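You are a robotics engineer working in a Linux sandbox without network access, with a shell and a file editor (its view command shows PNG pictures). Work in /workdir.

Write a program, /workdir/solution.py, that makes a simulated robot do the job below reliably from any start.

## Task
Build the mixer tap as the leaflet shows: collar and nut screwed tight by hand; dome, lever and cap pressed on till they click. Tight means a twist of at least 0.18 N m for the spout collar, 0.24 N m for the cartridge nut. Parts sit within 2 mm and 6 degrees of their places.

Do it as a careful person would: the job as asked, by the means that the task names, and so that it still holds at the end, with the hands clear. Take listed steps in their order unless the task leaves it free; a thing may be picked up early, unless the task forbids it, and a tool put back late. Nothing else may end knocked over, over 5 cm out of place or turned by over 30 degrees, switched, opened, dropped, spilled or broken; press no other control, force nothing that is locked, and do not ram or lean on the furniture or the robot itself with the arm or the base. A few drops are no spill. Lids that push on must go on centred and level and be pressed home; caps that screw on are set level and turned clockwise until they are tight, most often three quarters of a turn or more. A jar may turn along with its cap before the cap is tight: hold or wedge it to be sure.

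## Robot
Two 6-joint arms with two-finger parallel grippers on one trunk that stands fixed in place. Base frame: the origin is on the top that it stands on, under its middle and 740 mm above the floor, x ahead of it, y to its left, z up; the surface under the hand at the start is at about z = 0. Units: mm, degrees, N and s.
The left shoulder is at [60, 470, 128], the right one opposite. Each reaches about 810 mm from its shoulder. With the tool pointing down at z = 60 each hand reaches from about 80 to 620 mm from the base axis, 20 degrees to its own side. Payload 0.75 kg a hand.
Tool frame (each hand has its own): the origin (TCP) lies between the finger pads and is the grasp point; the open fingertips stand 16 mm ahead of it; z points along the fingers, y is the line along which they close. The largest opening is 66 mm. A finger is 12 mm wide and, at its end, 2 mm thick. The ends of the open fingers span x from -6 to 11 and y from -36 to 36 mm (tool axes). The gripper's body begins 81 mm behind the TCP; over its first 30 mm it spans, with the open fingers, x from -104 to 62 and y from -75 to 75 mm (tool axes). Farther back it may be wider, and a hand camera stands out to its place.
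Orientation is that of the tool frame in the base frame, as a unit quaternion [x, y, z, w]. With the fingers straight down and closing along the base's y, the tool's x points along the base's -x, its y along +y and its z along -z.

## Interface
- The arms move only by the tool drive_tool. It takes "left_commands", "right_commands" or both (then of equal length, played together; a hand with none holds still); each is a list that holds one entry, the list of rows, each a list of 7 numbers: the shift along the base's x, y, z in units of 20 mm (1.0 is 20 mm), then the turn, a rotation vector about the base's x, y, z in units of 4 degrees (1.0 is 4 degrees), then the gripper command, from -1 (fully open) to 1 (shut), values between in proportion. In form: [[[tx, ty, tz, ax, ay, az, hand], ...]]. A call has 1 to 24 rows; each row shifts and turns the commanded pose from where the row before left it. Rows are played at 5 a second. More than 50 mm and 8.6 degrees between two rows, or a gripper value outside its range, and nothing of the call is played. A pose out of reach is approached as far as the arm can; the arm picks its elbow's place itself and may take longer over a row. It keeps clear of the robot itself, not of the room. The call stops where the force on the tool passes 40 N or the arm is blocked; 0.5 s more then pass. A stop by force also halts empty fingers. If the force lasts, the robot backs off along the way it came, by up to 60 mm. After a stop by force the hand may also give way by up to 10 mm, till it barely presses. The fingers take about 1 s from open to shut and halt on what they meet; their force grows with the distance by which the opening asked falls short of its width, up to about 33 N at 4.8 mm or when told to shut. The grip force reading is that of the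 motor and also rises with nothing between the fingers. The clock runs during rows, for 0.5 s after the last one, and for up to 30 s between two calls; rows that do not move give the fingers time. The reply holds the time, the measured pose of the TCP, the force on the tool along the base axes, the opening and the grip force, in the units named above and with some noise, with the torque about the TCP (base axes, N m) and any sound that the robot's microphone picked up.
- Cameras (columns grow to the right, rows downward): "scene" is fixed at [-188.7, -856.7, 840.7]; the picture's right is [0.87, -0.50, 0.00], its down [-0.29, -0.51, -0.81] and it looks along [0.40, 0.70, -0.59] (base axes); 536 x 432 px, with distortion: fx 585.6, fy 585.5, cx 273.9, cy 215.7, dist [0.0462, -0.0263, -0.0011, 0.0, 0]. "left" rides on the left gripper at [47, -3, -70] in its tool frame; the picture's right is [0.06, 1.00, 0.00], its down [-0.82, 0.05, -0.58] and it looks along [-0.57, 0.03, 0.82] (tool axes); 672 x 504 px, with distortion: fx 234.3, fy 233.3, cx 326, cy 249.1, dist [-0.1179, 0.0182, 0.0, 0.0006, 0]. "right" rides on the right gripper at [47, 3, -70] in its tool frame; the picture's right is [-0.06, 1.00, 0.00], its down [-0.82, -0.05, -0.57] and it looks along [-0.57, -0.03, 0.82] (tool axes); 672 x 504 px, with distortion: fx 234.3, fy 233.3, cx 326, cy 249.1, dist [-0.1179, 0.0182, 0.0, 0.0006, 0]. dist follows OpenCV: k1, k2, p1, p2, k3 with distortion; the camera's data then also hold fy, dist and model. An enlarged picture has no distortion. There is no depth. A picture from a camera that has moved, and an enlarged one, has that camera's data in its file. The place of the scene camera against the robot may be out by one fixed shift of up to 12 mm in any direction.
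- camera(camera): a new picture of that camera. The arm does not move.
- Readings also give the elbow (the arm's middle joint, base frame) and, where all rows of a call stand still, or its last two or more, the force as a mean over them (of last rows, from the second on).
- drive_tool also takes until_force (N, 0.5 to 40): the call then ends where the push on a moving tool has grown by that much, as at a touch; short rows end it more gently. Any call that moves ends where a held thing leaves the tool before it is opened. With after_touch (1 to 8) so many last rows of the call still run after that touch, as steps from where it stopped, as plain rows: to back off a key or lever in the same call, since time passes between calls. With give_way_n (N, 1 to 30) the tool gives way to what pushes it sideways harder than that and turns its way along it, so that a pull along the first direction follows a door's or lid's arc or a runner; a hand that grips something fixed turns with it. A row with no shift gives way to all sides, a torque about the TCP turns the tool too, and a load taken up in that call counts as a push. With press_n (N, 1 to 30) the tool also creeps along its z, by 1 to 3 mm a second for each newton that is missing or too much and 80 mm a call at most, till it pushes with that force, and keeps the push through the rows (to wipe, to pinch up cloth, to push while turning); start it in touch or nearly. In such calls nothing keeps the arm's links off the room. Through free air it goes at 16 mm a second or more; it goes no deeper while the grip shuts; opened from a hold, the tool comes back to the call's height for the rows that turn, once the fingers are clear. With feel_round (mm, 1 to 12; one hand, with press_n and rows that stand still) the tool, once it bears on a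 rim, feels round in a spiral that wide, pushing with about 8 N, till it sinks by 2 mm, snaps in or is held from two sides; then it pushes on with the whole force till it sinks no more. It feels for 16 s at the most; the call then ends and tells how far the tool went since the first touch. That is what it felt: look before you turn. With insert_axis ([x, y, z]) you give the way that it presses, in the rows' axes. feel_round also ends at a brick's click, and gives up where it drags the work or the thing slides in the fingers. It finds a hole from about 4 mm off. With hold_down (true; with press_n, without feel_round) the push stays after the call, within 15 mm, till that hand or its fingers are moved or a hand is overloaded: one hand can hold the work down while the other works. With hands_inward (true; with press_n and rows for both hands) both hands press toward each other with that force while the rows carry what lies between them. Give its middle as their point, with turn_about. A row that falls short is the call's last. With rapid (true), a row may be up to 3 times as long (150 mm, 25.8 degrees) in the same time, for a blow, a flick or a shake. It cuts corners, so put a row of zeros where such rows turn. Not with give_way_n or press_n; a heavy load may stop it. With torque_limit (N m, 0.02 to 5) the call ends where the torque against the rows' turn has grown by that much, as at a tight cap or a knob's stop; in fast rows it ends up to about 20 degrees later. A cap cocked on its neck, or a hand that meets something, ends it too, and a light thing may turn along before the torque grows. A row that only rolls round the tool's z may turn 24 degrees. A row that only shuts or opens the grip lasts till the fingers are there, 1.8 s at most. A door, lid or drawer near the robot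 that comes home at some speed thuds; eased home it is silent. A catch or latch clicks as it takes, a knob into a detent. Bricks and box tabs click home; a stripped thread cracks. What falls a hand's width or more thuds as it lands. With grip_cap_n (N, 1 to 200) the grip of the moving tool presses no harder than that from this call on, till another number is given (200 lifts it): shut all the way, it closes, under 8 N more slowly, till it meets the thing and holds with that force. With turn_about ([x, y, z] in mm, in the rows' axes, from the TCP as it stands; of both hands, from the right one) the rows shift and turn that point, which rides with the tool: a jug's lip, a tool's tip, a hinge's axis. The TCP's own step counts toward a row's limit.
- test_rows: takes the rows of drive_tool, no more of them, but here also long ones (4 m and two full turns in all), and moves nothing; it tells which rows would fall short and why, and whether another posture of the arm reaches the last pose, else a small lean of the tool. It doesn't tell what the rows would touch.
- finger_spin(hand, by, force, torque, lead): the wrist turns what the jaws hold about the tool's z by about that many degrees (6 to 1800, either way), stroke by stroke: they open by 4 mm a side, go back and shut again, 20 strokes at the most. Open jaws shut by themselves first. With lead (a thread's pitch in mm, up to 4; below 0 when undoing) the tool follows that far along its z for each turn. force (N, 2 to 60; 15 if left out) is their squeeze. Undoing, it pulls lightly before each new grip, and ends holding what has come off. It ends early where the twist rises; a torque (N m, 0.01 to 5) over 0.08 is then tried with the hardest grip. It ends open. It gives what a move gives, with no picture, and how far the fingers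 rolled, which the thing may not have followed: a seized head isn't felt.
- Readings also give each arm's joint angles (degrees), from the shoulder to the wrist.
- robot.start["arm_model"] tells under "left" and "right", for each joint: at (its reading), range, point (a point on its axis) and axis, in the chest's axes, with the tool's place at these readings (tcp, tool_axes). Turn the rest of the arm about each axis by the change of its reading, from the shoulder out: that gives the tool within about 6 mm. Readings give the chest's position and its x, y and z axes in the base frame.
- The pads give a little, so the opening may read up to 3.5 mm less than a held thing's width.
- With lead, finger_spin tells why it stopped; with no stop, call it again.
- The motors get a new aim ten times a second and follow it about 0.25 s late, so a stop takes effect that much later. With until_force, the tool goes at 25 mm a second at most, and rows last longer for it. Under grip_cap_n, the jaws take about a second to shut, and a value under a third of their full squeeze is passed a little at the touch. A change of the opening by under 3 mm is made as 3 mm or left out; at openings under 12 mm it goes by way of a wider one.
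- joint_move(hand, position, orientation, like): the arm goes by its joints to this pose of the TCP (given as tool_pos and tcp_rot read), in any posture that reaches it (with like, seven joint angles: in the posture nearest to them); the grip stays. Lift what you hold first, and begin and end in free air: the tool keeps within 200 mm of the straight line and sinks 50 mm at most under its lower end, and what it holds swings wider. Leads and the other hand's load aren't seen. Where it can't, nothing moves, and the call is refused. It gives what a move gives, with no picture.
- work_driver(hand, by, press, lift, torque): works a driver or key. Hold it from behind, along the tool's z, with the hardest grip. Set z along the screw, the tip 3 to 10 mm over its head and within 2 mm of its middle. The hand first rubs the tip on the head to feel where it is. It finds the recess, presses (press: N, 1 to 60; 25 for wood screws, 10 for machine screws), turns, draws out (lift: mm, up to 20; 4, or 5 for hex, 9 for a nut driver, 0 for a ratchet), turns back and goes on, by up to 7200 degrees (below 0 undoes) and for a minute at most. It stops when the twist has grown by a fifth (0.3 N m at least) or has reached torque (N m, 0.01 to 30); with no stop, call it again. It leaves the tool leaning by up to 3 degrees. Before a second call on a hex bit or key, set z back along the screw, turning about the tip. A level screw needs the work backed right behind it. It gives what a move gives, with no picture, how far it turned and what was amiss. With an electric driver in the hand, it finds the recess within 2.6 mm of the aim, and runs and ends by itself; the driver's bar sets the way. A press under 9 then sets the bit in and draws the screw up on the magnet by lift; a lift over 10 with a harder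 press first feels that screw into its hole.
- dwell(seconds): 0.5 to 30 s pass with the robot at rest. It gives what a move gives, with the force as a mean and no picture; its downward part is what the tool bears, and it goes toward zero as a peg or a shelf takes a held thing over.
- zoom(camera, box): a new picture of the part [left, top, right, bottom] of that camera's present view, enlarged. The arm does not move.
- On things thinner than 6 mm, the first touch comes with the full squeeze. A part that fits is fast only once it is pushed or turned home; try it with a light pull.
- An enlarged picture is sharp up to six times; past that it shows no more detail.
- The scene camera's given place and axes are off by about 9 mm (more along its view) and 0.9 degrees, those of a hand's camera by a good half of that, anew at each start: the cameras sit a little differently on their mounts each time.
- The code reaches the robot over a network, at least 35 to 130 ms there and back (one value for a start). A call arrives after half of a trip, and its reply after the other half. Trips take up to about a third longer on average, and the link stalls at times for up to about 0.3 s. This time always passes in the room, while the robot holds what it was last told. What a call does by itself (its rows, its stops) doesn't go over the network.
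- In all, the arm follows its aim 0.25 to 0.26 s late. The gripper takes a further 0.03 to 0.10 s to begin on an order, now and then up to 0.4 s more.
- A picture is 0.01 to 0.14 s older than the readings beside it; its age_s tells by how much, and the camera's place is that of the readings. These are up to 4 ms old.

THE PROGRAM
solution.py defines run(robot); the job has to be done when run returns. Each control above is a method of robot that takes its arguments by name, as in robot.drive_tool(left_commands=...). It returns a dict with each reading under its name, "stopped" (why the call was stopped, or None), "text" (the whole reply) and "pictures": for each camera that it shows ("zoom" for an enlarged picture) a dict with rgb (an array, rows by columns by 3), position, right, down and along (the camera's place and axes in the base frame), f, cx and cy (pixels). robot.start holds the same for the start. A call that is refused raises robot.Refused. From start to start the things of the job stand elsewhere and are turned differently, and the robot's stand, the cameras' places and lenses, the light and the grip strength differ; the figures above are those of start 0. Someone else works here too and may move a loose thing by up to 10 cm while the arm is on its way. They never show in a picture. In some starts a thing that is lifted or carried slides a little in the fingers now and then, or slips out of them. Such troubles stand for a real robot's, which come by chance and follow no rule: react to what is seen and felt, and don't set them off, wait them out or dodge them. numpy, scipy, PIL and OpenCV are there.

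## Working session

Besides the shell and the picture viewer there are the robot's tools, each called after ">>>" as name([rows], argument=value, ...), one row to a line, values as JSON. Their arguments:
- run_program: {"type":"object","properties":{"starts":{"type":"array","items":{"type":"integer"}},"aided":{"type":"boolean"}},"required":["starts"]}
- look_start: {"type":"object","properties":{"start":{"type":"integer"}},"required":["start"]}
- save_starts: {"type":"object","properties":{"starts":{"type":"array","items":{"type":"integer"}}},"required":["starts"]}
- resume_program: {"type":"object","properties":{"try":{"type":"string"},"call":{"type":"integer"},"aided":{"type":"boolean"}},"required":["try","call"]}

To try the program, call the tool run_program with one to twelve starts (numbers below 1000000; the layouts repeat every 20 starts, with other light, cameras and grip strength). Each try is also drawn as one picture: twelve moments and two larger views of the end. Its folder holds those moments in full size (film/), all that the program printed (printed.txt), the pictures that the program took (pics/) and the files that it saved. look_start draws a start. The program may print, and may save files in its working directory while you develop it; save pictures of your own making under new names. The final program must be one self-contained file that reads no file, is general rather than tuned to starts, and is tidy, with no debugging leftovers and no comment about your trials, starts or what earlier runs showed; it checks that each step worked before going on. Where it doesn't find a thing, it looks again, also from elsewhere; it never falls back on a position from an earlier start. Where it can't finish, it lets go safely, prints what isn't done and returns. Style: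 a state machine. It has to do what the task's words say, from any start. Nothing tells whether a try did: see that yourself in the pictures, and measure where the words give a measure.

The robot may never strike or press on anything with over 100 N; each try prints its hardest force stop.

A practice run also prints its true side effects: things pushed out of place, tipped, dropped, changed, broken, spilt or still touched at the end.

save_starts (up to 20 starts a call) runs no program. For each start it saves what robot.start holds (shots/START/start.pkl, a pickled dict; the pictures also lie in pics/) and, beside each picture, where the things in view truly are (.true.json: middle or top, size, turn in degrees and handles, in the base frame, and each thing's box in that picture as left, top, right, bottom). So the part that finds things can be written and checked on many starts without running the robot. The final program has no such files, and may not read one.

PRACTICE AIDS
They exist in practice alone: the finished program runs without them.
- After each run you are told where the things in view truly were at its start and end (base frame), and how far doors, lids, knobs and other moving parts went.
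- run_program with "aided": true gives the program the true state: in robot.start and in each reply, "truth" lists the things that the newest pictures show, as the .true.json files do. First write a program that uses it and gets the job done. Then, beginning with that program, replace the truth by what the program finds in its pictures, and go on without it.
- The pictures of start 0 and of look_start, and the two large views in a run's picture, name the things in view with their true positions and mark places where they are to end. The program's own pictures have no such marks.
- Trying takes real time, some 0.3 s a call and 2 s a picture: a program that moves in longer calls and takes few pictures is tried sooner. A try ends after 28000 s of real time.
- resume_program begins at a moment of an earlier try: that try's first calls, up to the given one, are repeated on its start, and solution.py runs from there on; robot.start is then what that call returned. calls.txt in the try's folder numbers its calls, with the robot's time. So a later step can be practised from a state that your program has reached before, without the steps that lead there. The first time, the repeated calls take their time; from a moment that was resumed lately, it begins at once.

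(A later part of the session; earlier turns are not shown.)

```bash
cd /workdir && cat src/j_handle.py src/l_screw.py
```

```text
# ---------------------------------------------------------------- choosing grasps and viewpoints

SETTING_LEANS = range(15, 56, 5)
ANY_LEANS = range(-130, 131, 10)
PAD_GRIP = 0.09     # N m about the jaws' line that the pads bear before a part pivots


def is_over_tap(T):
    return size(T[:2, 3]) < 15


def hand_yaw(T):
    return wrap(heading(T[:3, 1]) - 90)


def grasp_pose(T, height, yaw, lean):
    """The tool's pose that holds a part's round wall at a height, with the fingers leaning from its axis."""
    R = upright_to(T[:3, 2]) @ hand_axes(yaw, lean)
    return pose(carry(T, height * Z) - R @ PAD, R)


def approach_height(part, T, tool):
    """How far above a grasp the fingers are clear of the part's body."""
    return carry(T, part.shape.hull)[:, 2].max() - carry(tool, PAD)[2] + 18


def strain(arm, T):
    """How awkward a pose of the tool is; infinite if the arm can't take it."""
    q = arm.posture(T)
    if q is None:
        return np.inf
    stretch = arm.chain.stretch(arm.chain.tool(q))
    return size([q[3] / 60, max(0, 50 - q[4]) / 20, max(0, q[4] - 95) / 20, q[5] / 90, max(0, stretch - 540) / 30]) ** 2


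def crowding(T, opening, solids, least):
    """The cost of the hand's being near things; infinite if it is nearer than least."""
    room = clearance(carry(T, hand_points(opening)), solids)
    return (max(0, least + 5 - room) / 4) ** 2 if room > least else np.inf


def grasps(rig, part, T, leans):
    """The ways to take a part that lies at T, as cost, arm and tool's pose, the cheapest first."""
    beneath = ["board", "table"] + ["slab"] * bool(T[2, 3] > SLAB_TOP - 5)
    around = rig.obstacles([part.name] + beneath)
    ground, own = [solid for name in beneath for solid in rig.solids[name]], part.solids(T)
    rises = [rise for rise in (0, 1.7, 3.4, 5.1, 6.8) if part.grip + rise * T[2, 2] < part.shape.high + 3]
    found = []
    for lean in leans:
        for yaw in heading(T[:3, 2]) + np.arange(0, 360, 5 if part.overhang else 15):
            tool = grasp_pose(T, part.grip, yaw, lean)
            pivoting = (part.overhang * np.cross(T[:3, 0], Z) @ tool[:3, 1] / PAD_GRIP) ** 2
            if pivoting > 1 or tool[2, 2] > -0.5:
                continue
            points = carry(tool, hand_points(part.opening))
            rise = next((rise for rise in rises if clearance(points + rise * Z, ground) > 1.5), None)
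            if rise is None:
                continue
            tool = raised(tool, rise)
            above = approach_height(part, T, tool)
            cost = (between(tool[:3, 2], -Z) / 35) ** 2 + (between(tool[:3, 1], Z) - 90) ** 2 / 400 + rise / 4 + 4 * pivoting
            cost += max(crowding(raised(tool, share * above), part.opening, around + own, 1) for share in (0, 0.5, 1))
            if cost < np.inf and not is_over_tap(T):
                cost += min(6, max(crowding(raised(tool, up), 0, rig.tap_solids(), 8) for up in (70, 130)))
            for arm in rig.arms if cost < np.inf else ():
                if strain(arm, raised(tool, max(above, part.lift) + 15)) < np.inf:
                    found.append((cost + strain(arm, tool), arm, tool))
    return sorted((one for one in found if one[0] < np.inf), key=lambda one: one[0])


def setting_turn(arm, part, held):
    """The cost and the best angle for setting on the tap a part that is held so in the tool."""
    rig = arm.rig
    solids = (rig.solids["slab"] + rig.solids["leaflet"] + [drum(min(18, part.width / 2 - 6), SLAB_TOP, COLUMN_TOP)]
              + [solid for other in rig.parts if other.mounted for solid in other.solids()[1:]])
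    inward = bearing(arm, np.zeros(3)) - hand_yaw(inverse(held))
    turns = [] if part.has_bar else list(inward + np.arange(-45, 46, 15))
    options = []
    for turn in turns + [part.turn] * (part.turn is not None):
        tools = [part.at(height, turn) @ inverse(held) for height in (part.clear + 22, part.seat)]
        cost = sum(strain(arm, tool) + crowding(tool, part.width, solids, 0.5) for tool in tools) / 2
        amiss = 0 if part.turn is None else abs(wrap(turn - part.turn))
        options.append((cost + (amiss > 1) + amiss / 120, turn))
    return min(options)


def plan_grasp(rig, part, T):
    """The arm and the tool's pose to take a part with, so that it can go straight on the tap; else None."""
    least, best = np.inf, None
    for cost, arm, tool in grasps(rig, part, T, SETTING_LEANS):
        held = inverse(tool) @ T
        if cost < least - 0.5:
            bar_hidden = part.shape is LEVER and held[0, 0] > -0.3
            cost += setting_turn(arm, part, held)[0] + 5 * bar_hidden
        if cost < least - 0.5:
            cost += sum(min(2, setting_turn(arm, part, turned(held, sag * Y, PAD))[0] / 8) for sag in (-6, -3, 6))
        if cost < least - 0.5:
            least, best = cost, (arm, tool)
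    return best


def unhandiness(rig, part, T, solids):
    """The cost of the plainest grasp that takes a part from T straight to the tap."""
    costs, lying = [20.0], tilt(T) > 45
    for arm in rig.arms:
        if lying and part.has_bar and T[2, 1] * arm.shoulder[1] < 0:
            continue
        yaw = heading(T[:3, 2]) if lying else bearing(arm, T[:3, 3] * (not part.has_bar)) + heading(T[:3, 0]) * part.has_bar
        tool = grasp_pose(T, part.grip, yaw, 48 if lying else 28)
        cost = strain(arm, tool)
        costs.append(cost if cost == np.inf else cost + crowding(tool, part.opening, solids, 5))
    return min(costs)


def resting_places(rig, part):
    """Free places on the board for a part, upright or on its side, with their costs and the handiest first."""
    solids, places = rig.obstacles([part.name, "board", "table"]), []
    for up in [Y] + [-Y] * part.has_bar + [Z] * (part.shape is not SPOUT):
        for spot in level_grid(-120, 120, -360, 360, BOARD_TOP, 40).reshape(-1, 3):
            for yaw in range(0, 360, 30) if clearance(spot + 10 * Z, solids) > 25 else ():
                place = pose(spot, rot(yaw * Z) @ upright_to(up).T)
                place = raised(place, BOARD_TOP - carry(place, part.shape.skin)[:, 2].min())
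                points = carry(place, part.shape.skin)
                room = min(clearance(points, solids), 15 + (BOARD_HALF - np.abs(points[:, :2])).min())
                if room > 20:
                    places.append((unhandiness(rig, part, place, solids) + 100 / room, place))
    return sorted(places, key=lambda one: one[0])


def laying_ways(arm, part, held, places, most):
    """The cheapest ways to set down at one of these places a part that is held so, as cost and tool's pose."""
    solids, ways = arm.rig.obstacles([part.name]), []
    if not part.has_bar:
        held = held @ pose(R=rot((heading(-held[2]) - 90) * Z))
    for cost, place in places:
        tool = place @ inverse(held)
        if len(ways) == most and cost > ways[-1][0]:
            break
        cost += strain(arm, tool) if tool[2, 2] < -0.5 else np.inf
        if cost < np.inf:
            fall = np.clip(BOARD_TOP + 2 - carry(tool, hand_points(part.opening))[:, 2].min(), 0, 10)
            tool, cost = raised(tool, fall), cost + fall / 2
            cost += crowding(tool, part.opening, solids, 1) + crowding(raised(tool, 30), part.opening, solids, 14)
        if cost < np.inf and all(strain(arm, turned(raised(tool, 40), way * Z, place[:3, 3])) < np.inf for way in (-8, 8)):
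            ways = sorted(ways + [(cost, tool)], key=lambda one: one[0])[:most]
    return ways


def plan_shift(rig, part):
    """The arm and the tool's pose to take a part with, so that it can be laid down more handily; else None."""
    places, least, best = resting_places(rig, part), np.inf, None
    for cost, arm, tool in grasps(rig, part, part.T, ANY_LEANS)[:30]:
        worthwhile = [one for one in places if one[0] < least - cost - 0.5]
        for further, _ in laying_ways(arm, part, inverse(tool) @ part.T, worthwhile, 1):
            if cost + further < least:
                least, best = cost + further, (arm, tool)
    return best


def viewpoint(arm, target, distance, lean=20, yaw=0):
    """A posture from which this hand's camera has the target in clear view; None if there is none."""
    solids, options = arm.rig.obstacles() + arm.other.solids(), []
    for leaning in (10, 20, 30, 40, 50):
        for aside in (0, -30, 30, -60, 60):
            for farther in (0, 50, 100):
                T = arm.facing(target, distance + farther, bearing(arm, target) + aside, leaning)
                q = arm.posture(T)
                if q is not None and clearance(arm.outline(q), solids) > 20:
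                    hidden = not unhidden((T @ arm.mount)[:3, 3], target, [s for s in solids if s.distance(target) > 8])
                    options.append((strain(arm, T) / 3 + abs(leaning - lean) / 15 + abs(aside - yaw) / 30
                                    + farther / 40 + 5 * hidden, q))
                    break
    return next((q for _, q in sorted(options, key=lambda option: option[0])[:6] if arm.route(q) is not None), None)


# ---------------------------------------------------------------- looking closely at a part

GOOD_FIT = 0.42


def close_views(arm, part, T, margin):
    """An enlarged picture of a part's body, and a whole one if it has a bar."""
    frame = (carry(T, part.shape.turned.skin)[::3, None] + margin * SIX_WAYS).reshape(-1, 3)
    return [arm.close_up(frame)] + ([arm.picture()] if part.has_bar else [])


def refit(part, views, T, screens=()):
    """The fit of a part that should be very near T."""
    shape = part.shape if part.has_bar else part.shape.turned
    return Fit(shape, views, T, (1.5, 1.5, 1.5, 3, 3, 2 if part.has_bar else 0.01), screens)


def fit_anew(part, views, T, screens):
    """The fit of a part that is only roughly at T."""
    fit = pinpoint(part.shape, views[:1], T, screens)
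    if part.has_bar:
        return Fit(part.shape, views, swung(part.shape, fit.T, views[1:])[1], (0.7, 0.7, 0.7, 1.5, 1.5, 3), screens)
    return fit


def fit_from_sides(part, looks, T, screens):
    """The fit of a part that is roughly at T to looks from several sides, each an enlarged and a whole picture.

    It gives the pose as the last look has it, and the mean of the looks' scores.
    """
    closes, wholes = zip(*looks)
    T = Fit(part.shape.turned, closes, T, (2.5, 2.5, 2.5, 7, 7, 0.01), screens).T
    if part.has_bar:
        T = swung(part.shape, T, wholes)[1]
    fits = [refit(part, look[:1 + part.has_bar], T, screens) for look in looks]
    say('    sides', carry(T, part.shape.core).round(), round(tilt(T)), [(round(fit.score, 2), fit.count) for fit in fits])
    fits[-1].score = sum(fit.score * fit.count for fit in fits) / (sum(fit.count for fit in fits) + 30)
    return fits[-1]


def fit_any_way_up(part, looks, guesses, screens):
    """The best fit to looks from several sides, from these rough poses or the best of them turned over."""
    best = max((fit_from_sides(part, looks, guess, screens) for guess in guesses), key=lambda fit: fit.score)
    if part.is_symmetric:
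        return best
    return max(best, fit_from_sides(part, looks, part.shape.flipped(best.T), screens), key=lambda fit: fit.score)


def find_on_tap(arm, part, heights):
    """The best fit of a part on the tap's axis, tried at these heights, from new pictures."""
    rig = arm.rig
    screens = [solid for solid in rig.tap_solids() if solid not in rig.solids[part.name]]
    views = close_views(arm, part, part.at(np.mean(heights)), 10 + np.ptp(heights) / 2)
    turn = heading(part.T[:3, 0]) if part.shape is CARTRIDGE else None
    fit = max((refit(part, views, part.at(height, turn), screens) for height in heights), key=lambda one: one.score)
    if part.shape is CARTRIDGE:
        fit.T = keyed(fit.T, views[0], 0.22)
    say('   on tap', part.name, round(fit.score, 2), fit.count, gap(fit.T, part.at(part.seat)))
    return fit


def find_near(arm, part, T, screens):
    """The fit of a part that should be at T, from new pictures; it is sought more widely if it isn't."""
    views = close_views(arm, part, T, 12)
    fit = refit(part, views, T, screens)
    say('   refit', part.name, round(fit.score, 2), fit.count, gap(fit.T, T))
    for other in (refit(part, views, fit.T @ pose(R=rot(turn * Z)), screens) for turn in (-8, 8) if part.has_bar):
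        fit = other if other.score > fit.score + 0.04 else fit
    if fit.score < GOOD_FIT + 0.05:
        fit = max(fit, fit_anew(part, views, T, screens), key=lambda one: one.score)
        say('   anew', round(fit.score, 2), fit.count, gap(fit.T, T))
    if part.shape is CARTRIDGE:
        fit.T = keyed(fit.T, views[0])
    return fit


# ---------------------------------------------------------------- turning and pressing parts on the tap

STROKE_LEAN = 22.0
THREAD = 3 * 360.0
FIRM_TWIST = 0.47       # N m as read, of which about 0.08 is the wrist's own friction
FINGERTIP = np.array([8.0, 0.0, 17.0])
BAR_GRIP = np.array([-122.0, 0.0, 54.0])     # on the spout, beyond the lever's end


def holds(arm, part):
    """Whether the shut jaws stand as wide as this part."""
    return arm.jaws == 0 and abs(arm.reads("opening") - part.width + 1.2) < 3.5


def withdraw(arm):
    """Draws the hand back along its fingers, upward or toward its shoulder, till it is clear of everything."""
    start, solids, points = arm.tool, arm.rig.obstacles(), np.vstack([hand_points(arm.jaws), hand_points(0)])
    homeward = unit(unit(arm.shoulder - start[:3, 3]) + 0.4 * Z)
    for way in (unit(Z - start[:3, 2]), -start[:3, 2], Z, homeward):
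        poses = [shifted(start, back * way) for back in range(10, 121, 10)]
        rooms = [clearance(carry(T, points), solids) for T in poses]
        count = next((k + 1 for k, room in enumerate(rooms) if room > 16), len(rooms))
        if all(arm.posture(T) is not None for T in poses[:count]):
            arm.glide(poses[count - 1], 10, rest=3)
            return
    arm.nudge(25 * (homeward - start[:3, 2]), rows=5, rest=3)


class Winder:
    """Turns a part that sits on the tap about the tap's axis, stroke by stroke.

    It learns as it goes by how much the open hand misses the part (bias), and how to bend
    a stroke so that it does not drag the tap along (drift).
    """

    def __init__(self, arm, part):
        self.arm, self.part, self.height = arm, part, part.T[2, 3]
        self.ahead = bearing(arm, np.zeros(3))
        self.half = next((half for half in range(58, 10, -4)
                          if all(arm.posture(raised(self.hold(side * half), 5)) is not None for side in (-1, 1))), 10)
        self.start, self.angle = arm.tool, 0.0
        self.bias, self.drift = np.zeros(3), np.zeros(3)

    def hold(self, swing):
        """The tool's pose on the part, swung aside from the line from the shoulder."""
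        return grasp_pose(self.part.at(self.height), self.part.grip, self.ahead + swing, STROKE_LEAN)

    @property
    def swing(self):
        return wrap(hand_yaw(self.arm.tool) - self.ahead)

    def reach(self):
        """Brings the open hand down round the part."""
        arm, tool = self.arm, self.hold(0)
        if size(carry(arm.tool, PAD) - carry(tool, PAD)) < 8:
            arm.set_jaws(self.part.opening)
            arm.glide(self.hold(self.swing), 10, rest=0)
            return
        park(arm.other)
        arm.jaws = self.part.opening
        arm.travel(arm.posture(raised(tool, approach_height(self.part, self.part.T, tool) + 5)), rest=3)
        follow_tap(arm.rig, arm.picture())
        arm.glide(tool, 6, rest=0)

    def regrip(self, swing):
        """Opens, swings round and closes squarely, since a grip off the middle drags the tap along.

        Tells how far the tap has turned since it was last seen.
        """
        arm, start = self.arm, self.swing
        arm.jaws = self.part.opening
        swings = start + (swing - start) * eased(abs(swing - start) / 9.2)
        arm.follow(arm.postures(shifted(self.hold(angle), self.bias) for angle in swings), rest=1, wait=1)
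        self.bias = np.clip(self.bias + 0.7 * (carry(self.hold(swing), PAD) - carry(arm.tool, PAD)), -3, 3)
        change = follow_tap(arm.rig, arm.picture())
        if abs(self.angle) > 1.5 * self.half:
            self.drift = np.clip(self.drift + 0.8 * change[:3, 3], -4, 4)
        for _ in range(3):
            miss = carry(self.hold(swing), PAD) - carry(arm.tool, PAD)
            say('   regrip', round(swing), miss, 'bias', self.bias, 'home', arm.rig.solids['board'][0].T[:2, 3])
            if size(miss[:2]) < 1.5 and abs(miss[2]) < 2.0:
                break
            arm.nudge(miss)
        arm.set_jaws(0)
        say('   closed', carry(arm.tool, PAD), arm.reads('contact_force'), arm.reads('opening'))
        if not holds(arm, self.part):
            raise Setback("it is not between the fingers")
        self.start, self.angle = arm.tool, 0.0
        return -heading(change[:3, 0])

    def turn_to(self, angle, push=0.0, rest=0):
        """Turns the hand to an angle from where it took its grip; gives the torque against a clockwise turn."""
        arm, part, before = self.arm, self.part, hand_yaw(self.arm.tool)
        angles = self.angle + (angle - self.angle) * eased(abs(angle - self.angle) / 9.2)
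        postures = arm.postures(shifted(turned(self.start, one * Z, np.zeros(3)), -self.drift * one / (2 * self.half))
                                for one in angles)
        try:
            arm.follow(postures, rest, [push] * len(postures))
        finally:
            done, self.angle = wrap(hand_yaw(arm.tool) - before), angle
            part.T, part.wound = pose(R=rot(done * Z)) @ part.T, part.wound - done
            say('   turned', round(done, 1), 'wound', round(part.wound), carry(arm.tool, PAD), 'F', arm.reads('contact_force'), 'M', arm.reads('wrist_torque'))
        return float(arm.reads("wrist_torque")[2])

    def tighten(self, stroke):
        """Turns on by small steps, bearing down so that the tap stays put; tells whether the part is tight.

        It is tight where the twist rises steeply at the thread's end, or stays well over what is asked.
        """
        twists = [0.0] * 10
        self.turn_to(0, 7.0)
        while self.angle > -stroke:
            twists.append(self.turn_to(self.angle - (6 if twists[-1] < 0.22 else 2.3), 15.0, 1))
            tight = twists[-1] > FIRM_TWIST and twists[-2] > 0.3 or np.sort(twists[-10:])[1] > self.part.twist + 0.1
            if tight:
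                break
        self.arm.follow([self.arm.q], rest=1)
        return tight

    def screw(self):
        """Runs the part down its thread in long strokes, and tightens it by feel."""
        part, half = self.part, min(self.half, 34)
        while part.wound < THREAD - 45:
            stroke = min(2 * self.half, THREAD - 30 - part.wound)
            self.regrip(stroke / 2)
            twist = self.turn_to(-stroke, 4.0 * (part.wound < 60))
            self.height = part.T[2, 3] = part.rest + (part.seat - part.rest) * part.wound / THREAD
            if twist > 0.3:
                break
        self.regrip(half)
        for _ in range(8):
            if self.tighten(2 * half) or self.regrip(half) < -5:
                return
        raise Setback("it does not get tight")

    def feel_pins(self, angles):
        """Turns through these angles with a light push; tells whether the pins are in, and then centres their play."""
        for angle in angles:
            way, twist = np.sign(angle - self.angle), self.turn_to(angle, 6.0, 1)
            sunk = carry(self.start, PAD)[2] - carry(self.arm.tool, PAD)[2]
            if abs(twist) > 0.35 or sunk > 0.65 * (self.part.rest - self.part.seat):
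                self.turn_to(angle + way * (-8 if abs(twist) > 0.35 else 2), 0.0, 1)
                return True
        return False

    def key(self):
        """Turns the cartridge to its angle and to and fro there, or else all round, till its pins drop in."""
        part, stroke, amiss = self.part, None, None
        while stroke is None or stroke != amiss:
            amiss = wrap(part.turn - heading(part.T[:3, 0]))
            stroke = np.clip(amiss, -2 * self.half + 24, 2 * self.half - 24)
            self.regrip(-stroke / 2)
            self.turn_to(stroke)
        if self.feel_pins(stroke + np.array([0, 0, 3, -3, 6, -6, 9, -9, 12, -12])):
            return
        for _ in range(int(180 / (self.half - 8)) + 1):
            self.regrip(self.half - 4)
            if self.feel_pins(np.arange(0, 8 - 2 * self.half, -5)):
                return
        raise Setback("its pins do not find their holes")


def press_home(arm, part):
    """Presses on a part's top with the fingertips, harder and harder, till it clicks."""
    rig, R = arm.rig, hand_axes(bearing(arm, np.zeros(3)), 25)
    touching = pose((part.rest + part.shape.high) * Z - R @ FINGERTIP, R)
    arm.jaws = part.tip_gap
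    arm.travel(arm.posture(raised(touching, 20)), rest=0)
    arm.come_down(raised(touching, 1.5), FINGERTIP, 1.0)
    q, snaps, forces = arm.posture(raised(touching, -1), arm.q), rig.snaps, [0, 10, 16, 22, 27, 32, 37, 42]
    try:
        for force, harder in zip(forces, forces[1:]):
            arm.follow([q] * 3, 1, np.linspace(force, harder, 4)[1:], FINGERTIP)
            say('   thumb', harder, carry(arm.tool, FINGERTIP), 'F', arm.reads('contact_force'), arm.reads('opening'))
            if rig.snaps > snaps:
                break
        arm.follow([q] * 3, 0, np.linspace(harder, 0, 4)[1:], FINGERTIP)
    except Stopped:
        pass
    arm.glide(raised(touching, 25), 6, rest=0)


def straighten(arm, spout):
    """Takes the spout by its bar and swings it to the front."""
    tools = [pose(carry(T, BAR_GRIP) - R @ PAD, R) for T in (spout.T, spout.at(spout.seat, 0))
             for R in [hand_axes(heading(T[:3, 0]), 15)]]
    park(arm.other)
    arm.jaws = 45
    arm.travel(arm.posture(raised(tools[0], 35)), rest=0)
    arm.come_down(tools[0], PAD, 2.0, drop=25, tries=1)
    arm.set_jaws(0)
    for _ in range(6):
        miss = (carry(tools[1], PAD) - carry(arm.tool, PAD)) * Y
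        say('   straighten', miss, arm.reads('contact_force'), arm.reads('opening'))
        if size(miss) < 1.5:
            break
        arm.nudge(np.clip(miss, -6, 6), rows=3)
    arm.set_jaws(45)
    arm.glide(raised(arm.tool, 35), 8, rest=0)
```

```bash
cd /workdir && cat src/h_parts.py src/f_survey.py src/g_shape.py src/z_dev.py
```

```text
# ---------------------------------------------------------------- the parts

def tube(inner, outer, bottom, top, chamfer):
    return [(inner + chamfer, bottom), (outer, bottom), (outer, top - chamfer), (outer - chamfer, top),
            (inner + chamfer, top), (inner, top - chamfer), (inner, bottom + chamfer)]


COLUMN = Shape([(0, 116), (0, 50), (29, 50), (29, 54), (26, 54), (26, 90), (22, 90), (22, 161.8), (20.8, 163),
                (19.2, 163), (18, 161.8), (18, 116)])
RING = Shape(tube(22.4, 26, 0, 5, 0.8))
SPOUT = Shape(tube(22.4, 26, 0, 48, 1.0),
              [rod(10.6, [-26, 0, 21.1], [-154, 0, 67]), drum(13.5, 46, 79.5).placed(pose(-159.7 * X)),
               drum(10.5, 79.5, 83.5).placed(pose(-159.7 * X))])
COLLAR = Shape(tube(22.4, 26.1, 0, 14, 0.9))
CARTRIDGE = Shape([(0, 4.7), (17.5, 4.7), (17.5, 39), (12, 39), (12, 63.4), (0, 63.4)],
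                  [box([-4.3, -4.3, 63.4], [4.3, 4.3, 87])])
NUT = Shape([(12.4, 0), (17.4, 0), (17.4, 11.3), (20.6, 11.3), (20.6, 21.2), (19.8, 22), (13.4, 22), (12.4, 21)])
DOME = Shape([(23.3, 0), (26, 0), (26, 12), (25.7, 14.1), (24.9, 16), (23.7, 17.7), (22, 18.9), (20.1, 19.7), (18, 20),
              (13.6, 20), (13.6, 17.4), (23.3, 17.4)])
LEVER = Shape([(0, 0), (19, 0), (19, 24.5), (17, 26.5), (4.85, 26.5), (4.85, 20), (0, 20)],
              [Solid(pose([-58.4, 0, 29], rot(12 * Y)), [44, 7.9, 3], False)])
CAP = Shape([(0, -4.6), (3.8, -4.6), (4.5, -3.9), (4.5, 0), (9.5, 0), (9.5, 7.9), (8, 9.4), (0, 9.4)])
NEST = Shape([(18.5, 4), (19, 4), (19, 12), (18.5, 12)], skip=[(19, 4), (19, 12)])


class Part:
    """A part, with what the leaflet says of it and where it is believed to be.

    heights are those of its own origin on the tap's axis: clear of the tap, where it meets the
    close fit, where the hand leaves it, and when it is home. Each of its holds, the best first, is
    the height on it where the pads go (grip), its width there and the opening to pass round it.
    turn is the angle to set it at (None if that is free), lift the way up off its holder, stand the
    height of that holder, overhang the moment of its weight about its y (N m), and push the force
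    (N) that it bears on the way in without tipping in the fingers.
    """

    def __init__(self, name, shape, heights, holds, turn=None, lift=20.0, stand=0.0, tint="grey",
                 overhang=0.0, push=3.0, twist=None, tip_gap=None):
        self.name, self.shape, self.holds = name, shape, holds
        self.grip, self.width, self.opening = holds[0]
        self.clear, self.entry, self.rest, self.seat = heights
        self.turn, self.lift, self.stand, self.tint, self.overhang = turn, lift, stand, tint, overhang
        self.push, self.twist, self.tip_gap = push, twist, tip_gap
        self.T, self.leads, self.wound = None, [], 0.0
        self.fallen = self.mounted = self.fastened = self.done = False

    @property
    def has_bar(self):
        return self.shape in (SPOUT, LEVER)

    @property
    def is_symmetric(self):
        return self.shape in (RING, COLLAR)

    def next_lead(self):
        return self.leads.pop(0) if self.leads else None

    def solids(self, T=None):
        return [solid.placed(self.T if T is None else T) for solid in self.shape.solids]

    def at(self, height, turn=None):
        """Its pose on the tap's axis."""
        return pose(height * Z, rot(((self.turn or 0.0) if turn is None else turn) * Z))


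def leaflet_parts():
    """The parts in the leaflet's order; twist is the torque asked of a thread, tip_gap the opening to press with.

    The spout is set a little anticlockwise, since the collar takes it along at the end of its thread.
    """
    ring_holds = [(2.5, 52, 66), (2.5, 52, 59)]
    return [Part("lower slide ring", RING, (163, 163, 98, 91), ring_holds, stand=12),
            Part("spout", SPOUT, (163, 163, 96, 96), [(42.5, 52, 61)], turn=6, lift=62, overhang=0.25),
            Part("upper slide ring", RING, (163, 163, 151, 144), ring_holds, stand=12),
            Part("collar", COLLAR, (163, 163, 153, 149), [(9.5, 52, 66), (9.5, 52, 59)], twist=0.18),
            Part("cartridge", CARTRIDGE, (163, 159, 118, 114), [(60, 24, 40), (22, 35, 49), (58, 24, 32)],
                 turn=-90, stand=5, tint="blue"),
            Part("nut", NUT, (200.5, 177, 157, 153.3), [(19, 41, 57), (19, 41, 48)], tint="brass", twist=0.24),
            Part("dome", DOME, (200.5, 175, 164.5, 162.5), [(9.5, 52, 66), (9.5, 52, 59)], tip_gap=29),
            Part("lever", LEVER, (200.5, 200.5, 185, 183.2), [(14, 38, 54), (14, 38, 45), (6, 38, 46)],
                 turn=0, lift=35, push=8, tip_gap=12),
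            Part("cap", CAP, (214.5, 214.5, 211.7, 210), [(6.5, 19, 35), (6.5, 19, 26)], stand=7.5, push=6, tip_gap=4)]


# ---------------------------------------------------------------- finding the tap and calibrating on it

SURVEY = [(0, 30, 0, 330), (45, 40, 25, 300), (-35, 45, -20, 290),
          (-45, 10, 30, 260), (10, 5, -35, 290), (55, 12, -10, 250)]    # yaw, lean, roll, distance


def bearing(arm, place):
    return heading(place - arm.shoulder)


def rest_posture(arm):
    """Up near the shoulder, out of the other arm's way."""
    yaw = 0.55 * bearing(arm, np.zeros(3))
    return arm.posture(pose(arm.shoulder * [1, 1, 0] + 270 * along(yaw) + 250 * Z, hand_axes(yaw, 10)))


def is_parked(arm):
    return np.abs(rest_posture(arm) - arm.q).max() < 8


def park(arm):
    if not is_parked(arm):
        arm.travel(rest_posture(arm), rest=0)


def survey_views(arm, target):
    """Pictures of a place from well above it, with the wrist turned this way and that."""
    views, inward = [], -np.sign(bearing(arm, target))
    for yaw, lean, roll, distance in SURVEY:
        for ease in range(0, 30, 5):
            T = arm.facing(target, distance, bearing(arm, target) + inward * yaw * (1 - ease / 60), lean + ease, roll)
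            q = arm.posture(raised(T, max(0, 215 - T[2, 3])))
            if q is not None and arm.route(q) is not None:
                arm.travel(q, rest=5)
                views.append(arm.picture())
                break
    return views


def survey(rig):
    """Finds the tap, and learns where each hand and its camera truly are."""
    unseen = box([-200, -450, 0], [200, 450, 110]), box([-120, -150, 0], [120, 150, 175]), box([210, -450, 0], [600, 450, 290])
    views = []
    for target in ([0, 0, SLAB_TOP], [-60, 110, SLAB_TOP], [-60, -110, SLAB_TOP]):
        with rig.wary_of(*unseen):
            for arm in rig.arms:
                park(arm.other)
                views += survey_views(arm, np.array(target))
        if calibrate_on_slab(rig, views):
            rig.solids["board"] = [box([*-BOARD_HALF, 0], [*BOARD_HALF, BOARD_TOP])]
            rig.solids["slab"] = [box([*-SLAB_HALF, 0], [*SLAB_HALF, SLAB_TOP])]
            rig.solids["column"] = [drum(26, SLAB_TOP, 90), drum(22.5, 90, COLUMN_TOP)]
            return
    raise Setback("the tap body was not found")


def calibrate_on_slab(rig, views):
    for view in views:
        view.T = view.arm.tool_at(view.q) @ view.arm.mount
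    if not rig.slab.learn(views):
        return False
    for arm in rig.arms:
        for _ in range(2):
            own = [view for view in views if view.arm is arm]
            arm.sightings = [(view.q, view.T) for view in own if rig.slab.locate(view, 24) is not None]
            if len(arm.sightings) < 2 or arm.calibrate() > 0.2:
                return False
            for view in own:
                view.T = arm.tool_at(view.q) @ arm.mount
                view.free = clear_of_fingers(view, arm.tool_at(view.q), OPEN, 1.0)
        tones = np.vstack([view.read(view.tones, pixels)[view.shows(pixels)]
                           for view in own for pixels in [view.pixels(rig.slab.grid[8:-8:4, 8:-8:4])]])
        arm.white = float(np.median(tones[:, 0] - tones[:, 2]))
    return all(len(arm.sightings) >= 5 for arm in rig.arms)


def follow_tap(rig, view):
    """Moves the frame along with the tap, if this picture shows enough of the slab; gives the frame's change."""
    believed, top = view.T, COLUMN_TOP * Z
    for turn in (0, 10, -10, 20, -20, 30, -30):
        view.T = turned(believed, turn * Z, np.zeros(3))
        if rig.slab.locate(view, 24) is not None:
            break
    else:
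        view.T = believed
        say('   slab not made out')
        return pose()
    error = view.T @ inverse(believed)
    change = pose((carry(error, top) - top) * [1, 1, 0], rot(heading(error[:3, 0]) * Z))
    say('   tap moved', change[:2, 3], round(heading(error[:3, 0]), 2), 'tilt', rotvec(error[:3, :3])[:2], 'dz', round((carry(error, top) - top)[2], 2))
    rig.tap_moved(change)
    view.T = change @ believed
    return change


# ---------------------------------------------------------------- fitting a part's edges to pictures

class Shape:
    """The edges of a part: a turned body (its section as radius, height) and rods or bars on it."""

    def __init__(self, section, extras=(), skip=()):
        self.section, self.extras = np.array(section, float), list(extras)
        runs = np.roll(self.section, -1, 0) - self.section
        bends = np.array([between(np.r_[a, 0], np.r_[b, 0]) for a, b in zip(np.roll(runs, 1, 0), runs)])
        self.circles = [(r, z) for (r, z), bend in zip(self.section, bends) if bend > 30 and r > 1 and (r, z) not in skip]
        self.walls = [(a + share * run, unit([run[1], -run[0]])) for a, run in zip(self.section, runs) if run[1] > 0
                      for share in (np.arange(int(size(run) / 2.5) + 1) + 0.5) / (int(size(run) / 2.5) + 1)]
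        self.radius, self.low, self.high = self.section[:, 0].max(), self.section[:, 1].min(), self.section[:, 1].max()
        body = np.zeros((int(10 * (self.high - self.low)) + 21, int(10 * self.radius) + 21), np.uint8)
        outline = np.round((self.section - [0, self.low]) * 10 + 10).astype(np.int32)
        self.body = cv2.erode(cv2.fillPoly(body, [outline], 1), np.ones((3, 3)))
        self.solids = [drum(self.radius, self.low, self.high)] + self.extras
        self.skin = np.vstack([solid.skin(10.0) for solid in self.solids])
        self.middle = (self.skin.min(0) + self.skin.max(0)) / 2
        self.core = (self.low + self.high) / 2 * Z
        self.reach = np.linalg.norm(self.skin - self.core, axis=1).max()
        self.hull = np.array([r * along(angle) + z * Z for r, z in self.section for angle in range(0, 360, 20)])
        rim = self.section[self.section[:, 1] == self.high, 0]
        wall = self.section[self.section[:, 0] > self.radius - 0.2, 1]
        self.waist = (wall.min() + wall.max()) / 2 * Z
        # spots on the body and spots beside it, as seen from above and as seen along its x
        self.top = np.array([[r * along(angle) + self.high * Z for angle in range(0, 360, 20)]
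                             for r in (max(rim.mean(), rim.max() - 3), self.radius + 4)])
        self.flank = np.array([[(0, side * r, z) for side in (-1, 1) for z in np.linspace(wall.min() + 2, wall.max() - 2, 9)]
                               for r in (0.6 * self.radius, self.radius + 5)])
        self.pivot = (self.high if self.high < 30 else self.core[2]) * Z
        self.turned = Shape(section, skip=skip) if extras else self
        self.sketches = {}

    def stepped(self, T, step):
        """A pose after a small shift and turn along the part's own axes."""
        return T @ shifted(turned(np.eye(4), step[3:], self.pivot), step[:3])

    def flipped(self, T):
        """The pose with the widest wall in the same place, but the other way up."""
        return T @ pose(2 * self.waist, rot(180 * X))

    def contains(self, points):
        row = np.clip((points[..., 2] - self.low) * 10 + 10.5, 0, self.body.shape[0] - 1).astype(int)
        column = np.clip(np.hypot(points[..., 0], points[..., 1]) * 10 + 10.5, 12, self.body.shape[1] - 1).astype(int)
        return np.any([self.body[row, column] > 0] + [extra.distance(points) < -0.3 for extra in self.extras], 0)

    def edges(self, eye):
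        """Points on the edges that show from an eye in the part's own frame, and their normals."""
        points, runs = [], []
        for r, z in self.circles:
            angles = np.radians(np.linspace(0, 360, int(2 * r) + 8, endpoint=False))
            points.append(np.c_[r * np.cos(angles), r * np.sin(angles), np.full_like(angles, z)])
            runs.append(np.c_[-np.sin(angles), np.cos(angles), 0 * angles])
        for (r, z), (out, up) in self.walls:
            cosine = (r - up * (eye[2] - z) / out) / (size(eye[:2]) + 1e-9)
            for angle in np.degrees(np.arccos(cosine)) * np.array([-1, 1]) if abs(cosine) < 1 else ():
                way = along(heading(eye) + angle)
                points.append([r * way + z * Z])
                runs.append([np.cross(out * way + up * Z, eye - r * way - z * Z)])
        for extra in self.extras:
            for a, b in extra.lines(eye):
                shares = np.linspace(0.04, 0.96, int(size(b - a) / 3) + 2)
                points.append(a + np.outer(shares, b - a))
                runs.append(np.tile(b - a, (len(shares), 1)))
        points, runs = np.vstack(points), np.vstack(runs)
        rays = unit(eye - points)
        shown = ~self.contains(points[:, None] + rays[:, None] * np.geomspace(0.4, 90, 44)[:, None]).any(1)
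        return points[shown], unit(np.cross(runs, rays))[shown]

    def sketch(self, eye):
        """Fewer and rougher edges of a turned body, which are kept for eyes at the same angle to it."""
        angle = 3 * round(between(eye - self.core, Z) / 3)
        if angle not in self.sketches:
            points, normals = self.edges(self.core + 350 * rot(angle * Y) @ Z)
            some = np.linspace(0, len(points) - 1, min(90, len(points))).astype(int)
            self.sketches[angle] = points[some], normals[some]
        R = rot(heading(eye) * Z)
        return [vectors @ R.T for vectors in self.sketches[angle]]


def visible_edges(shape, T, view, screens):
    """The part's edges that neither the fingers nor other solids hide from a view."""
    points, normals = shape.edges(carry(inverse(T), view.eye))
    points, normals = carry(T, points), normals @ T[:3, :3].T
    shown = view.shows(view.pixels(points))
    if screens:
        samples = points[:, None] + unit(view.eye - points)[:, None] * np.geomspace(2, 120, 24)[:, None]
        for solid in screens:
            shown &= solid.distance(samples).min(1) > 0
    return points[shown], normals[shown]


def edge_strength(view, points, normals, offsets):
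    """How sharp an edge the picture has at each offset along the normals, from 0 to 1."""
    runs = unit(np.cross(normals, view.eye - points))
    pixel = size(view.eye - points.mean(0)) / view.f[0]
    step = offsets[1] - offsets[0]
    extra = int(np.ceil(4 * pixel / step)) + 1
    line = points[:, None] + normals[:, None] * (offsets[0] + step * np.arange(-extra, len(offsets) + extra))[:, None]
    colours = sum(view.read(view.tones, view.pixels(line + runs[:, None] * s)) for s in (-0.8, -0.27, 0.27, 0.8)) / 4
    fine, broad = (gaussian_filter1d(colours, max(0.5, width * pixel / step), 1, order=1) for width in (0.7, 2.0))
    sharp = np.maximum(np.linalg.norm(fine, axis=-1) - np.linalg.norm(broad, axis=-1), 0)[:, extra:-extra] * pixel / step
    return sharp / (sharp + 0.012)


class Evidence:
    """The edges that pictures have near those of a part in a supposed pose."""

    def __init__(self, shape, views, T, span, screens):
        self.step = max(0.08, span / 50)
        self.offsets = np.arange(-span, span, self.step)
        found = [(view, *visible_edges(shape, T, view, screens)) for view in views]
        found = [(points, normals, edge_strength(view, points, normals, self.offsets))
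                 for view, points, normals in found if len(points) > 5]
        self.count = sum(len(points) for points, _, _ in found)
        if found:
            points, normals, self.strength = (np.vstack(column) for column in zip(*found))
            points, normals = carry(inverse(T), points) - shape.pivot, normals @ T[:3, :3]
            self.slopes = np.c_[normals, np.radians(np.cross(points, normals))]

    def _look_up(self, table, steps):
        cells = np.round((steps @ self.slopes.T - self.offsets[0]) / self.step).astype(int)
        return table[np.arange(self.count), np.clip(cells, 0, len(self.offsets) - 1)]

    def draw_in(self, steps, widths, before, spread):
        """Lets each of many small changes of the pose settle on the nearest edges."""
        squares = (self.slopes[:, :, None] * self.slopes[:, None]).reshape(-1, 36)
        for width in widths:
            mass, moment = (gaussian_filter1d(self.strength * factor, width / self.step, 1, mode="constant") * 2.5 * width
                            for factor in (1, self.offsets))
            aims, weights = moment / (mass + 1e-9), mass / (mass + 0.08) / (3 * width) ** 2
            for _ in range(3):
                weight = self._look_up(weights, steps)
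                pull = (weight * self._look_up(aims, steps)) @ self.slopes - before / spread ** 2
                steps = np.linalg.solve((weight @ squares).reshape(-1, 6, 6) + np.diag(spread ** -2), pull[..., None])[..., 0]
        return steps

    def scores(self, steps):
        near = maximum_filter1d(self.strength, 2 * round(0.3 / self.step) + 1, 1)
        return self._look_up(near, steps).mean(1) - near.mean() / 2


class Fit:
    """The pose near a guess at which a part's edges agree best with the pictures.

    spread tells how far off the guess may be along each of its own axes (mm) and about it (degrees).
    """

    def __init__(self, shape, views, guess, spread=(2, 2, 2, 3, 3, 3), screens=()):
        self.T, self.score, self.count = guess, 0.0, 0
        spread = np.array(spread, float)
        reach = spread[:3].max() + np.radians(spread[3:].max()) * shape.radius / 2
        evidence = Evidence(shape, views, guess, 2.5 * reach + 1.5, screens)
        if not evidence.count:
            return
        chance, steps, best = np.random.default_rng(0), np.zeros((1, 6)), -np.inf
        for scatter, width in ((1.1, max(0.6, reach / 4)), (0.7, 0.7), (0.6, 0.5), (0.4, 0.5)):
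            tries = steps[chance.integers(len(steps), size=160)] + chance.normal(size=(160, 6)) * spread * scatter
            steps = evidence.draw_in(np.vstack([steps, tries]), np.geomspace(width, 0.35, 3), np.zeros(6), 2 * spread)
            merits, kept = evidence.scores(steps) - 0.004 * np.square(steps / spread).sum(1), []
            for _ in range(6):
                kept.append(steps[merits.argmax()])
                merits[np.abs((steps - kept[-1]) @ evidence.slopes.T).mean(1) < 0.3] = -np.inf
            steps = np.array(kept)
        for total in steps[:3]:
            T = shape.stepped(guess, total)
            for widths in ((0.6, 0.45, 0.35), (0.3, 0.25)):
                close = Evidence(shape, views, T, 3.0, screens)
                if not close.count:
                    break
                step = close.draw_in(np.zeros((1, 6)), widths, total, 2 * spread)
                T, total, score = shape.stepped(T, step[0]), total + step[0], float(close.scores(step)[0])
            else:
                merit = score - 0.004 * np.square(total / spread).sum()
                if merit > best:
                    self.T, self.score, self.count, best = T, score, close.count, merit


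def pinpoint(shape, views, guess, screens):
    """The fit of a turned body from a rough guess."""
    fits = []
    for axis in directions(20, 20):
        T = guess @ turned(np.eye(4), rotvec(upright_to(axis)), shape.core)
        fits.append(Fit(shape.turned, views, T, (2.5, 2.5, 2.5, 7, 7, 0.01), screens))
        if fits[-1].score > 0.55:
            break
    return Fit(shape.turned, views, max(fits, key=lambda fit: fit.score).T, (1, 1, 1.5, 3, 3, 0.01), screens)


# ================================================================ development only
import pickle, time, traceback, os, collections
np.set_printoptions(precision=2, suppress=True, linewidth=170)
LOG = open('log.txt', 'w')
def say(*a):
    print(*a, file=LOG, flush=True)
class Rec:
    def __init__(s, robot):
        s._r = robot; s.start = robot.start; s.Refused = robot.Refused; s.log = [('start', {}, s._lite(robot.start))]; s.n0 = 0
    def _lite(s, r):
        r = dict(r); r['pictures'] = {k: {a: b for a, b in p.items() if a != 'rgb'} for k, p in r.get('pictures', {}).items()}; return r
    def __getattr__(s, n):
        def f(**kw):
            r = getattr(s._r, n)(**kw); s.log.append((n, kw, s._lite(r)))
            t = [l for l in r['text'].split('\n') if l and not l.startswith(('left', 'right', 'chest', 'time_s', 'taken', 'truth'))]
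            if t and n not in ('camera', 'zoom'): say('   #', s.n0 + len(s.log) - 1, n, ' | '.join(t)[:300])
            return r
        return f
VIEWS = {}
_old_view = Arm._view
def _new_view(self, picture):
    v = _old_view(self, picture); VIEWS[len(self.rig.robot.log) - 1] = dict(T=v.T, q=v.q, hand=self.hand, tool=v.T @ inverse(self.mount), opening=float(self.reads('opening')), held=self.held, white=self.white); return v
Arm._view = _new_view
NAMES = {'lower slide ring': 'slide ring', 'upper slide ring': 'slide ring', 'spout': 'tap spout', 'collar': 'spout collar', 'cartridge': 'tap cartridge', 'nut': 'cartridge nut', 'dome': 'dome cover', 'lever': 'tap lever', 'cap': 'lever cap'}
def truth(rig, name):
    for n, kw, r in rig.robot.log[::-1]:
        t = [t for t in r.get('truth') or [] if t['name'] == name]
        if t: return t
def say_part(job, T):
    rig, p = job.rig, job.part; ts, b = truth(rig, NAMES[p.name]), truth(rig, 'tap body'); x = ''
    if ts and b:
        R = rot((b[0]['yaw'] + 90) * Z); c = carry(T, p.shape.middle - {'cartridge': 2.35}.get(p.name, 0) * Z); f = lambda t: R.T @ (np.array(t['centre']) - [*b[0]['centre'][:2], 0]) - c
        t = min(ts, key=lambda t: size(f(t))); x = f"truth d {f(t).round(1)} tilt {t['tilt']} yaw {wrap(t['yaw'] - b[0]['yaw'] - 90 * (p.name == 'cartridge'))}"
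    say('   part', T[:3, 3], 'tilt', round(tilt(T), 1), 'yaw', round(heading(T[:3, 0]), 1), x, 'open', job.arm.reads('opening'))
def lag(arm):
    return arm.chain.joints(arm.aim, arm.q) - arm.q
T0 = time.time(); RESUME = None; STOP = lambda job, state: False
def say_state(job, state):
    rig = job.rig; n = rig.robot.n0 + len(rig.robot.log) - 1
    say('STATE', state.__name__, job.part.name, job.arm.hand, 'call', n, 't', rig.reading['time_s'], 'real', round(time.time() - T0))
    if state.__name__ not in ('choose', 'fasten', 'survey'): checkpoint(job, state, n)
    if STOP(job, state): raise KeyboardInterrupt
def checkpoint(job, state, n):
    rig = job.rig
    if not os.path.exists('ck_start.pkl'): pickle.dump((rig.start, rig.slab.image, rig.slab.known), open('ck_start.pkl', 'wb'))
    CK[n, state.__name__] = pickle.dumps(dict(solids={k: [(s.T, s.half, s.is_round) for s in v] for k, v in rig.solids.items()}, snaps=rig.snaps,
             arms=[{k: v for k, v in a.__dict__.items() if k not in ('rig', 'chain')} for a in rig.arms],
             parts=[{k: v for k, v in p.__dict__.items() if k in ('T', 'mounted', 'done', 'fastened', 'wound', 'fallen', 'leads')} for p in rig.parts], reading=rig.robot._lite(rig.reading),
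             job={k: v for k, v in job.__dict__.items() if k not in ('rig', 'arm', 'part', 'ruled_out') and not callable(v)}, arm=rig.arms.index(job.arm), part=rig.parts.index(job.part)))
    pickle.dump(CK, open('ck.pkl', 'wb'))
CK = {}
def restore(robot, run, n, name=None):
    cks = pickle.load(open(f'/workdir/runs/{run}/ck.pkl', 'rb')); key = [k for k in cks if k[0] == n and name in (None, k[1])][0]; d = pickle.loads(cks[key])
    now = robot.start; robot.start, *slab = pickle.load(open(f'/workdir/runs/{run}/ck_start.pkl', 'rb')); job = Job(robot); rig = job.rig; robot.n0 = n
    rig.reading = now if 'left_tool_pos' in now else d['reading']; rig.snaps = d['snaps']
    rig.slab.image, rig.slab.known = slab; rig.solids = {k: [Solid(*s) for s in v] for k, v in d['solids'].items()}
    for a, s in zip(rig.arms, d['arms']): a.__dict__.update(s)
    for p, s in zip(rig.parts, d['parts']): p.__dict__.update(s)
    job.__dict__.update(d['job']); job.arm, job.part = rig.arms[d['arm']], rig.parts[d['part']]
    return job, getattr(job, key[1])
def main(job, state): job.run(state)
def run(robot):
    robot = Rec(robot)
    if RESUME: job, state = restore(robot, *RESUME)
    else: job = Job(robot); state = job.survey
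    try: main(job, state)
    except KeyboardInterrupt: pass
    except Exception: print(traceback.format_exc()[-400:]); say(traceback.format_exc())
    finally:
        pickle.dump(robot.log, open('log.pkl', 'wb')); pickle.dump(dict(views=VIEWS), open('state.pkl', 'wb')); say('real', round(time.time() - T0), 'cpu', round(time.process_time()))
```

```bash
cd /workdir && export OMP_NUM_THREADS=1 OPENBLAS_NUM_THREADS=1 && cat t65.py && cat ofl.py && cat ed.py && cat t67.py && ls runs | tail -15 && cat exp/late.py
```

```text
from ofl import *
import sys,ofl
ofl.say=lambda *a:None
def hub(t,b,name):
    R=rot((b['yaw']+90)*Z); c=R.T@(np.array(t['centre'])-[*b['centre'][:2],0])
    if name=='lever': c=c-rot(wrap(t['yaw']-b['yaw'])*Z)@LEVER.middle
    else: c=c-({'cap':CAP,'cartridge':CARTRIDGE}[name].middle-{'cartridge':2.35}.get(name,0)*Z)
    return c
for run in sys.argv[2:]:
    cks=pickle.load(open(f'runs/{run}/ck.pkl','rb')); log=pickle.load(open(f'runs/{run}/log.pkl','rb')); done=0
    for n,s in cks:
        if s!='insert': continue
        job,st=load(run,n,s); rig,arm,part=job.rig,job.arm,job.part
        if part.name!=sys.argv[1] or done>1: continue
        done+=1
        i=[k for k in calls(run,n-4,n) if log[k][0]=='camera'][0]; v=view(run,i,job); v.T=arm.tool_at(v.q)@arm.mount; v.free=clear_of_fingers(v,arm.tool_at(v.q),v.st['opening'],1.0)
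        T=arm.tool@arm.held; w=view(run,i,job); w.T=v.T.copy(); w.free=v.free; seen=rig.slab.locate(w,24) is not None
        below=[p for p in rig.parts if p.done and p.shape is not CARTRIDGE][-1]
        scr=[s for s in rig.tap_solids() if s not in rig.solids[below.name]]+part.solids(T)
        out=''
        for views in ([v],):
            f=Fit(below.shape.turned,views,below.T,(2,2,1.5,0.3,0.3,0.01),scr); out+=f'{f.score:.2f} n{f.count} {(f.T-below.T)[:3,3].round(1)} '
        tr={t['name']:t for t in log[n][2]['truth']}
        e=hub(tr[NAMES[part.name]],tr['tap body'],part.name)-T[:3,3] if 'tap body' in tr else None
        print(run[-3:],arm.hand[0],'lean',round(between(arm.tool[:3,2],-Z)),'slab' if seen else 'NONE',out,'true err',None if e is None else e.round(1),'-> ',None if e is None else (e+(f.T-below.T)[:3,3]).round(1))
    ofl._RUNS.clear()
"""dev: offline job from a checkpoint: job,state=load(run, call, name)"""
import os,sys,glob
os.chdir('/tmp')
for f in sorted(glob.glob('/workdir/src/*.py')): exec(compile(open(f).read(),f,'exec'))
os.chdir('/workdir'); say=print
class Stub:
    class Refused(Exception): pass
    start={}; log=[]
def load(run,n,name=None):
    return restore(Stub(),run,n,name)
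_RUNS={}
def view(run,i,job=None):
    """the picture of call i of a whole (not resumed) run"""
    if run not in _RUNS:
        d='/workdir/runs/'+run; log=pickle.load(open(d+'/log.pkl','rb')); S=pickle.load(open(d+'/state.pkl','rb'))['views']
        files=sorted(glob.glob(d+'/pics/*.png'),key=lambda f:int(os.path.basename(f).split('_')[0])); pics=[(j,k,p) for j,(n,kw,r) in enumerate(log) for k,p in r['pictures'].items()]; M={}
        for kind in ('left','right','zoom'):
            fs=[f for f in files if f.endswith(f'_{kind}.png')]; ps=[x for x in pics if x[1]==kind]
            for f,(j,k,p) in zip(fs[::-1],ps[::-1]):
                if j in S: M[j]=(f,p,S[j])
        _RUNS[run]=M,log
    f,p,st=_RUNS[run][0][i]; p=dict(p); p['rgb']=cv2.imread(f)[:,:,::-1].copy(); v=View(p,st['T']); v.file,v.tool,v.q,v.st=f,st['tool'],st['q'],st
    v.free=clear_of_fingers(v,st['tool'],st['opening'],1.0)
    if job: v.arm=next(a for a in job.rig.arms if a.hand==st['hand'])
    return v
def calls(run,a,b):
    view(run,min(pickle.load(open(f'/workdir/runs/{run}/state.pkl','rb'))['views'])) if run not in _RUNS else 0
    return [i for i in sorted(_RUNS[run][0]) if a<i<=b]
def draw(v,shape,T,screens=(),name=None):
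    im=v.rgb[:,:,::-1].copy()
    for u in v.pixels(visible_edges(shape,T,v,list(screens))[0]): cv2.circle(im,tuple(np.round(u).astype(int)),1,(0,255,0),-1)
    if name: cv2.imwrite(name,im)
    return im
def sub(f,a,b):
    p='/workdir/src/'+f; s=open(p).read(); assert s.count(a)==1,(f,a,s.count(a)); open(p,'w').write(s.replace(a,b))
def span(f,a,b,new):
    p='/workdir/src/'+f; s=open(p).read(); i=s.index(a); j=s.index(b,i); open(p,'w').write(s[:i]+new+s[j:])
from ofl import *
import ofl
run='037_start242'; job,st=load(run,584,'bring'); rig,arm,part=job.rig,job.arm,job.part
vs=[view(run,i,job) for i in calls(run,582,584)]
T=arm.tool@arm.held; T0=shifted(part.T,(carry(T,14*Z)-carry(part.T,14*Z)))
print(T0[:3,3],tilt(T0)); ims=[]
for a in (0,-10,10,-20,20,-30,30):
    U=turned(T0,a*arm.tool[:3,1],carry(arm.tool,PAD)); f=refit(part,vs,U,rig.tap_solids()); p=Fit(LEVER.turned,vs[:1],U,(2.5,2.5,2.5,7,7,0.01)); g=fit_anew(part,vs,U,rig.tap_solids())
    print(a,round(f.score,2),round(tilt(f.T)),'|',round(p.score,2),p.count,round(tilt(p.T)),'|',round(g.score,2),round(tilt(g.T)),carry(g.T,LEVER.middle).round())
ims=[draw(v,LEVER,T) for v in vs]; cv2.imwrite('v/m.png',np.hstack([cv2.resize(i,(560,420)) for i in ims]))
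036_start232
036_start234
036_start236
037_start240
037_start241
037_start242
037_start243
037_start244
037_start245
037_start246
037_start247
037_start248
037_start249
037_start250
037_start251
DROP = [None]
_play = Arm.play
def play(self, steps):
    k = DROP[0]
    if k is None or len(steps) < 6: return _play(self, steps)
    k = min(k, len(steps) - 2); DROP[0] = None
    rows = [[*(s / ROW_UNITS).tolist(), 1 if i < k else -1] for i, s in enumerate(steps[:k + 2])]
    for s in steps[:k + 2]: self.aim = moved(self.aim, s)
    self.rig.call('drive_tool', **{self.hand + '_commands': [rows]}); self.set_jaws(0, 4); self.sure_of_aim = False
    raise Stopped(f'dropped in row {k}')
Arm.play = play
MOST_STEPS = 42
def main(job, state):
    rig = job.rig; rng = np.random.default_rng(int(abs(rig.start['left_tool_pos'][0] * 977 + rig.start['right_tool_pos'][1] * 131)))
    todo = [str(rng.choice(DROPPED))]; bring = Job.bring; say('will drop', todo)
    def bring_():
        if job.part.name in todo and setting_turn(job.arm, job.part, job.arm.held)[0] < np.inf:
            todo.clear(); DROP[0] = int(rng.integers(8, 16))
        return bring(job)
    bring_.__name__ = 'bring'; job.bring = bring_
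    job.run(state)
DROPPED = ['lever', 'lever', 'cap', 'none', 'none']
```

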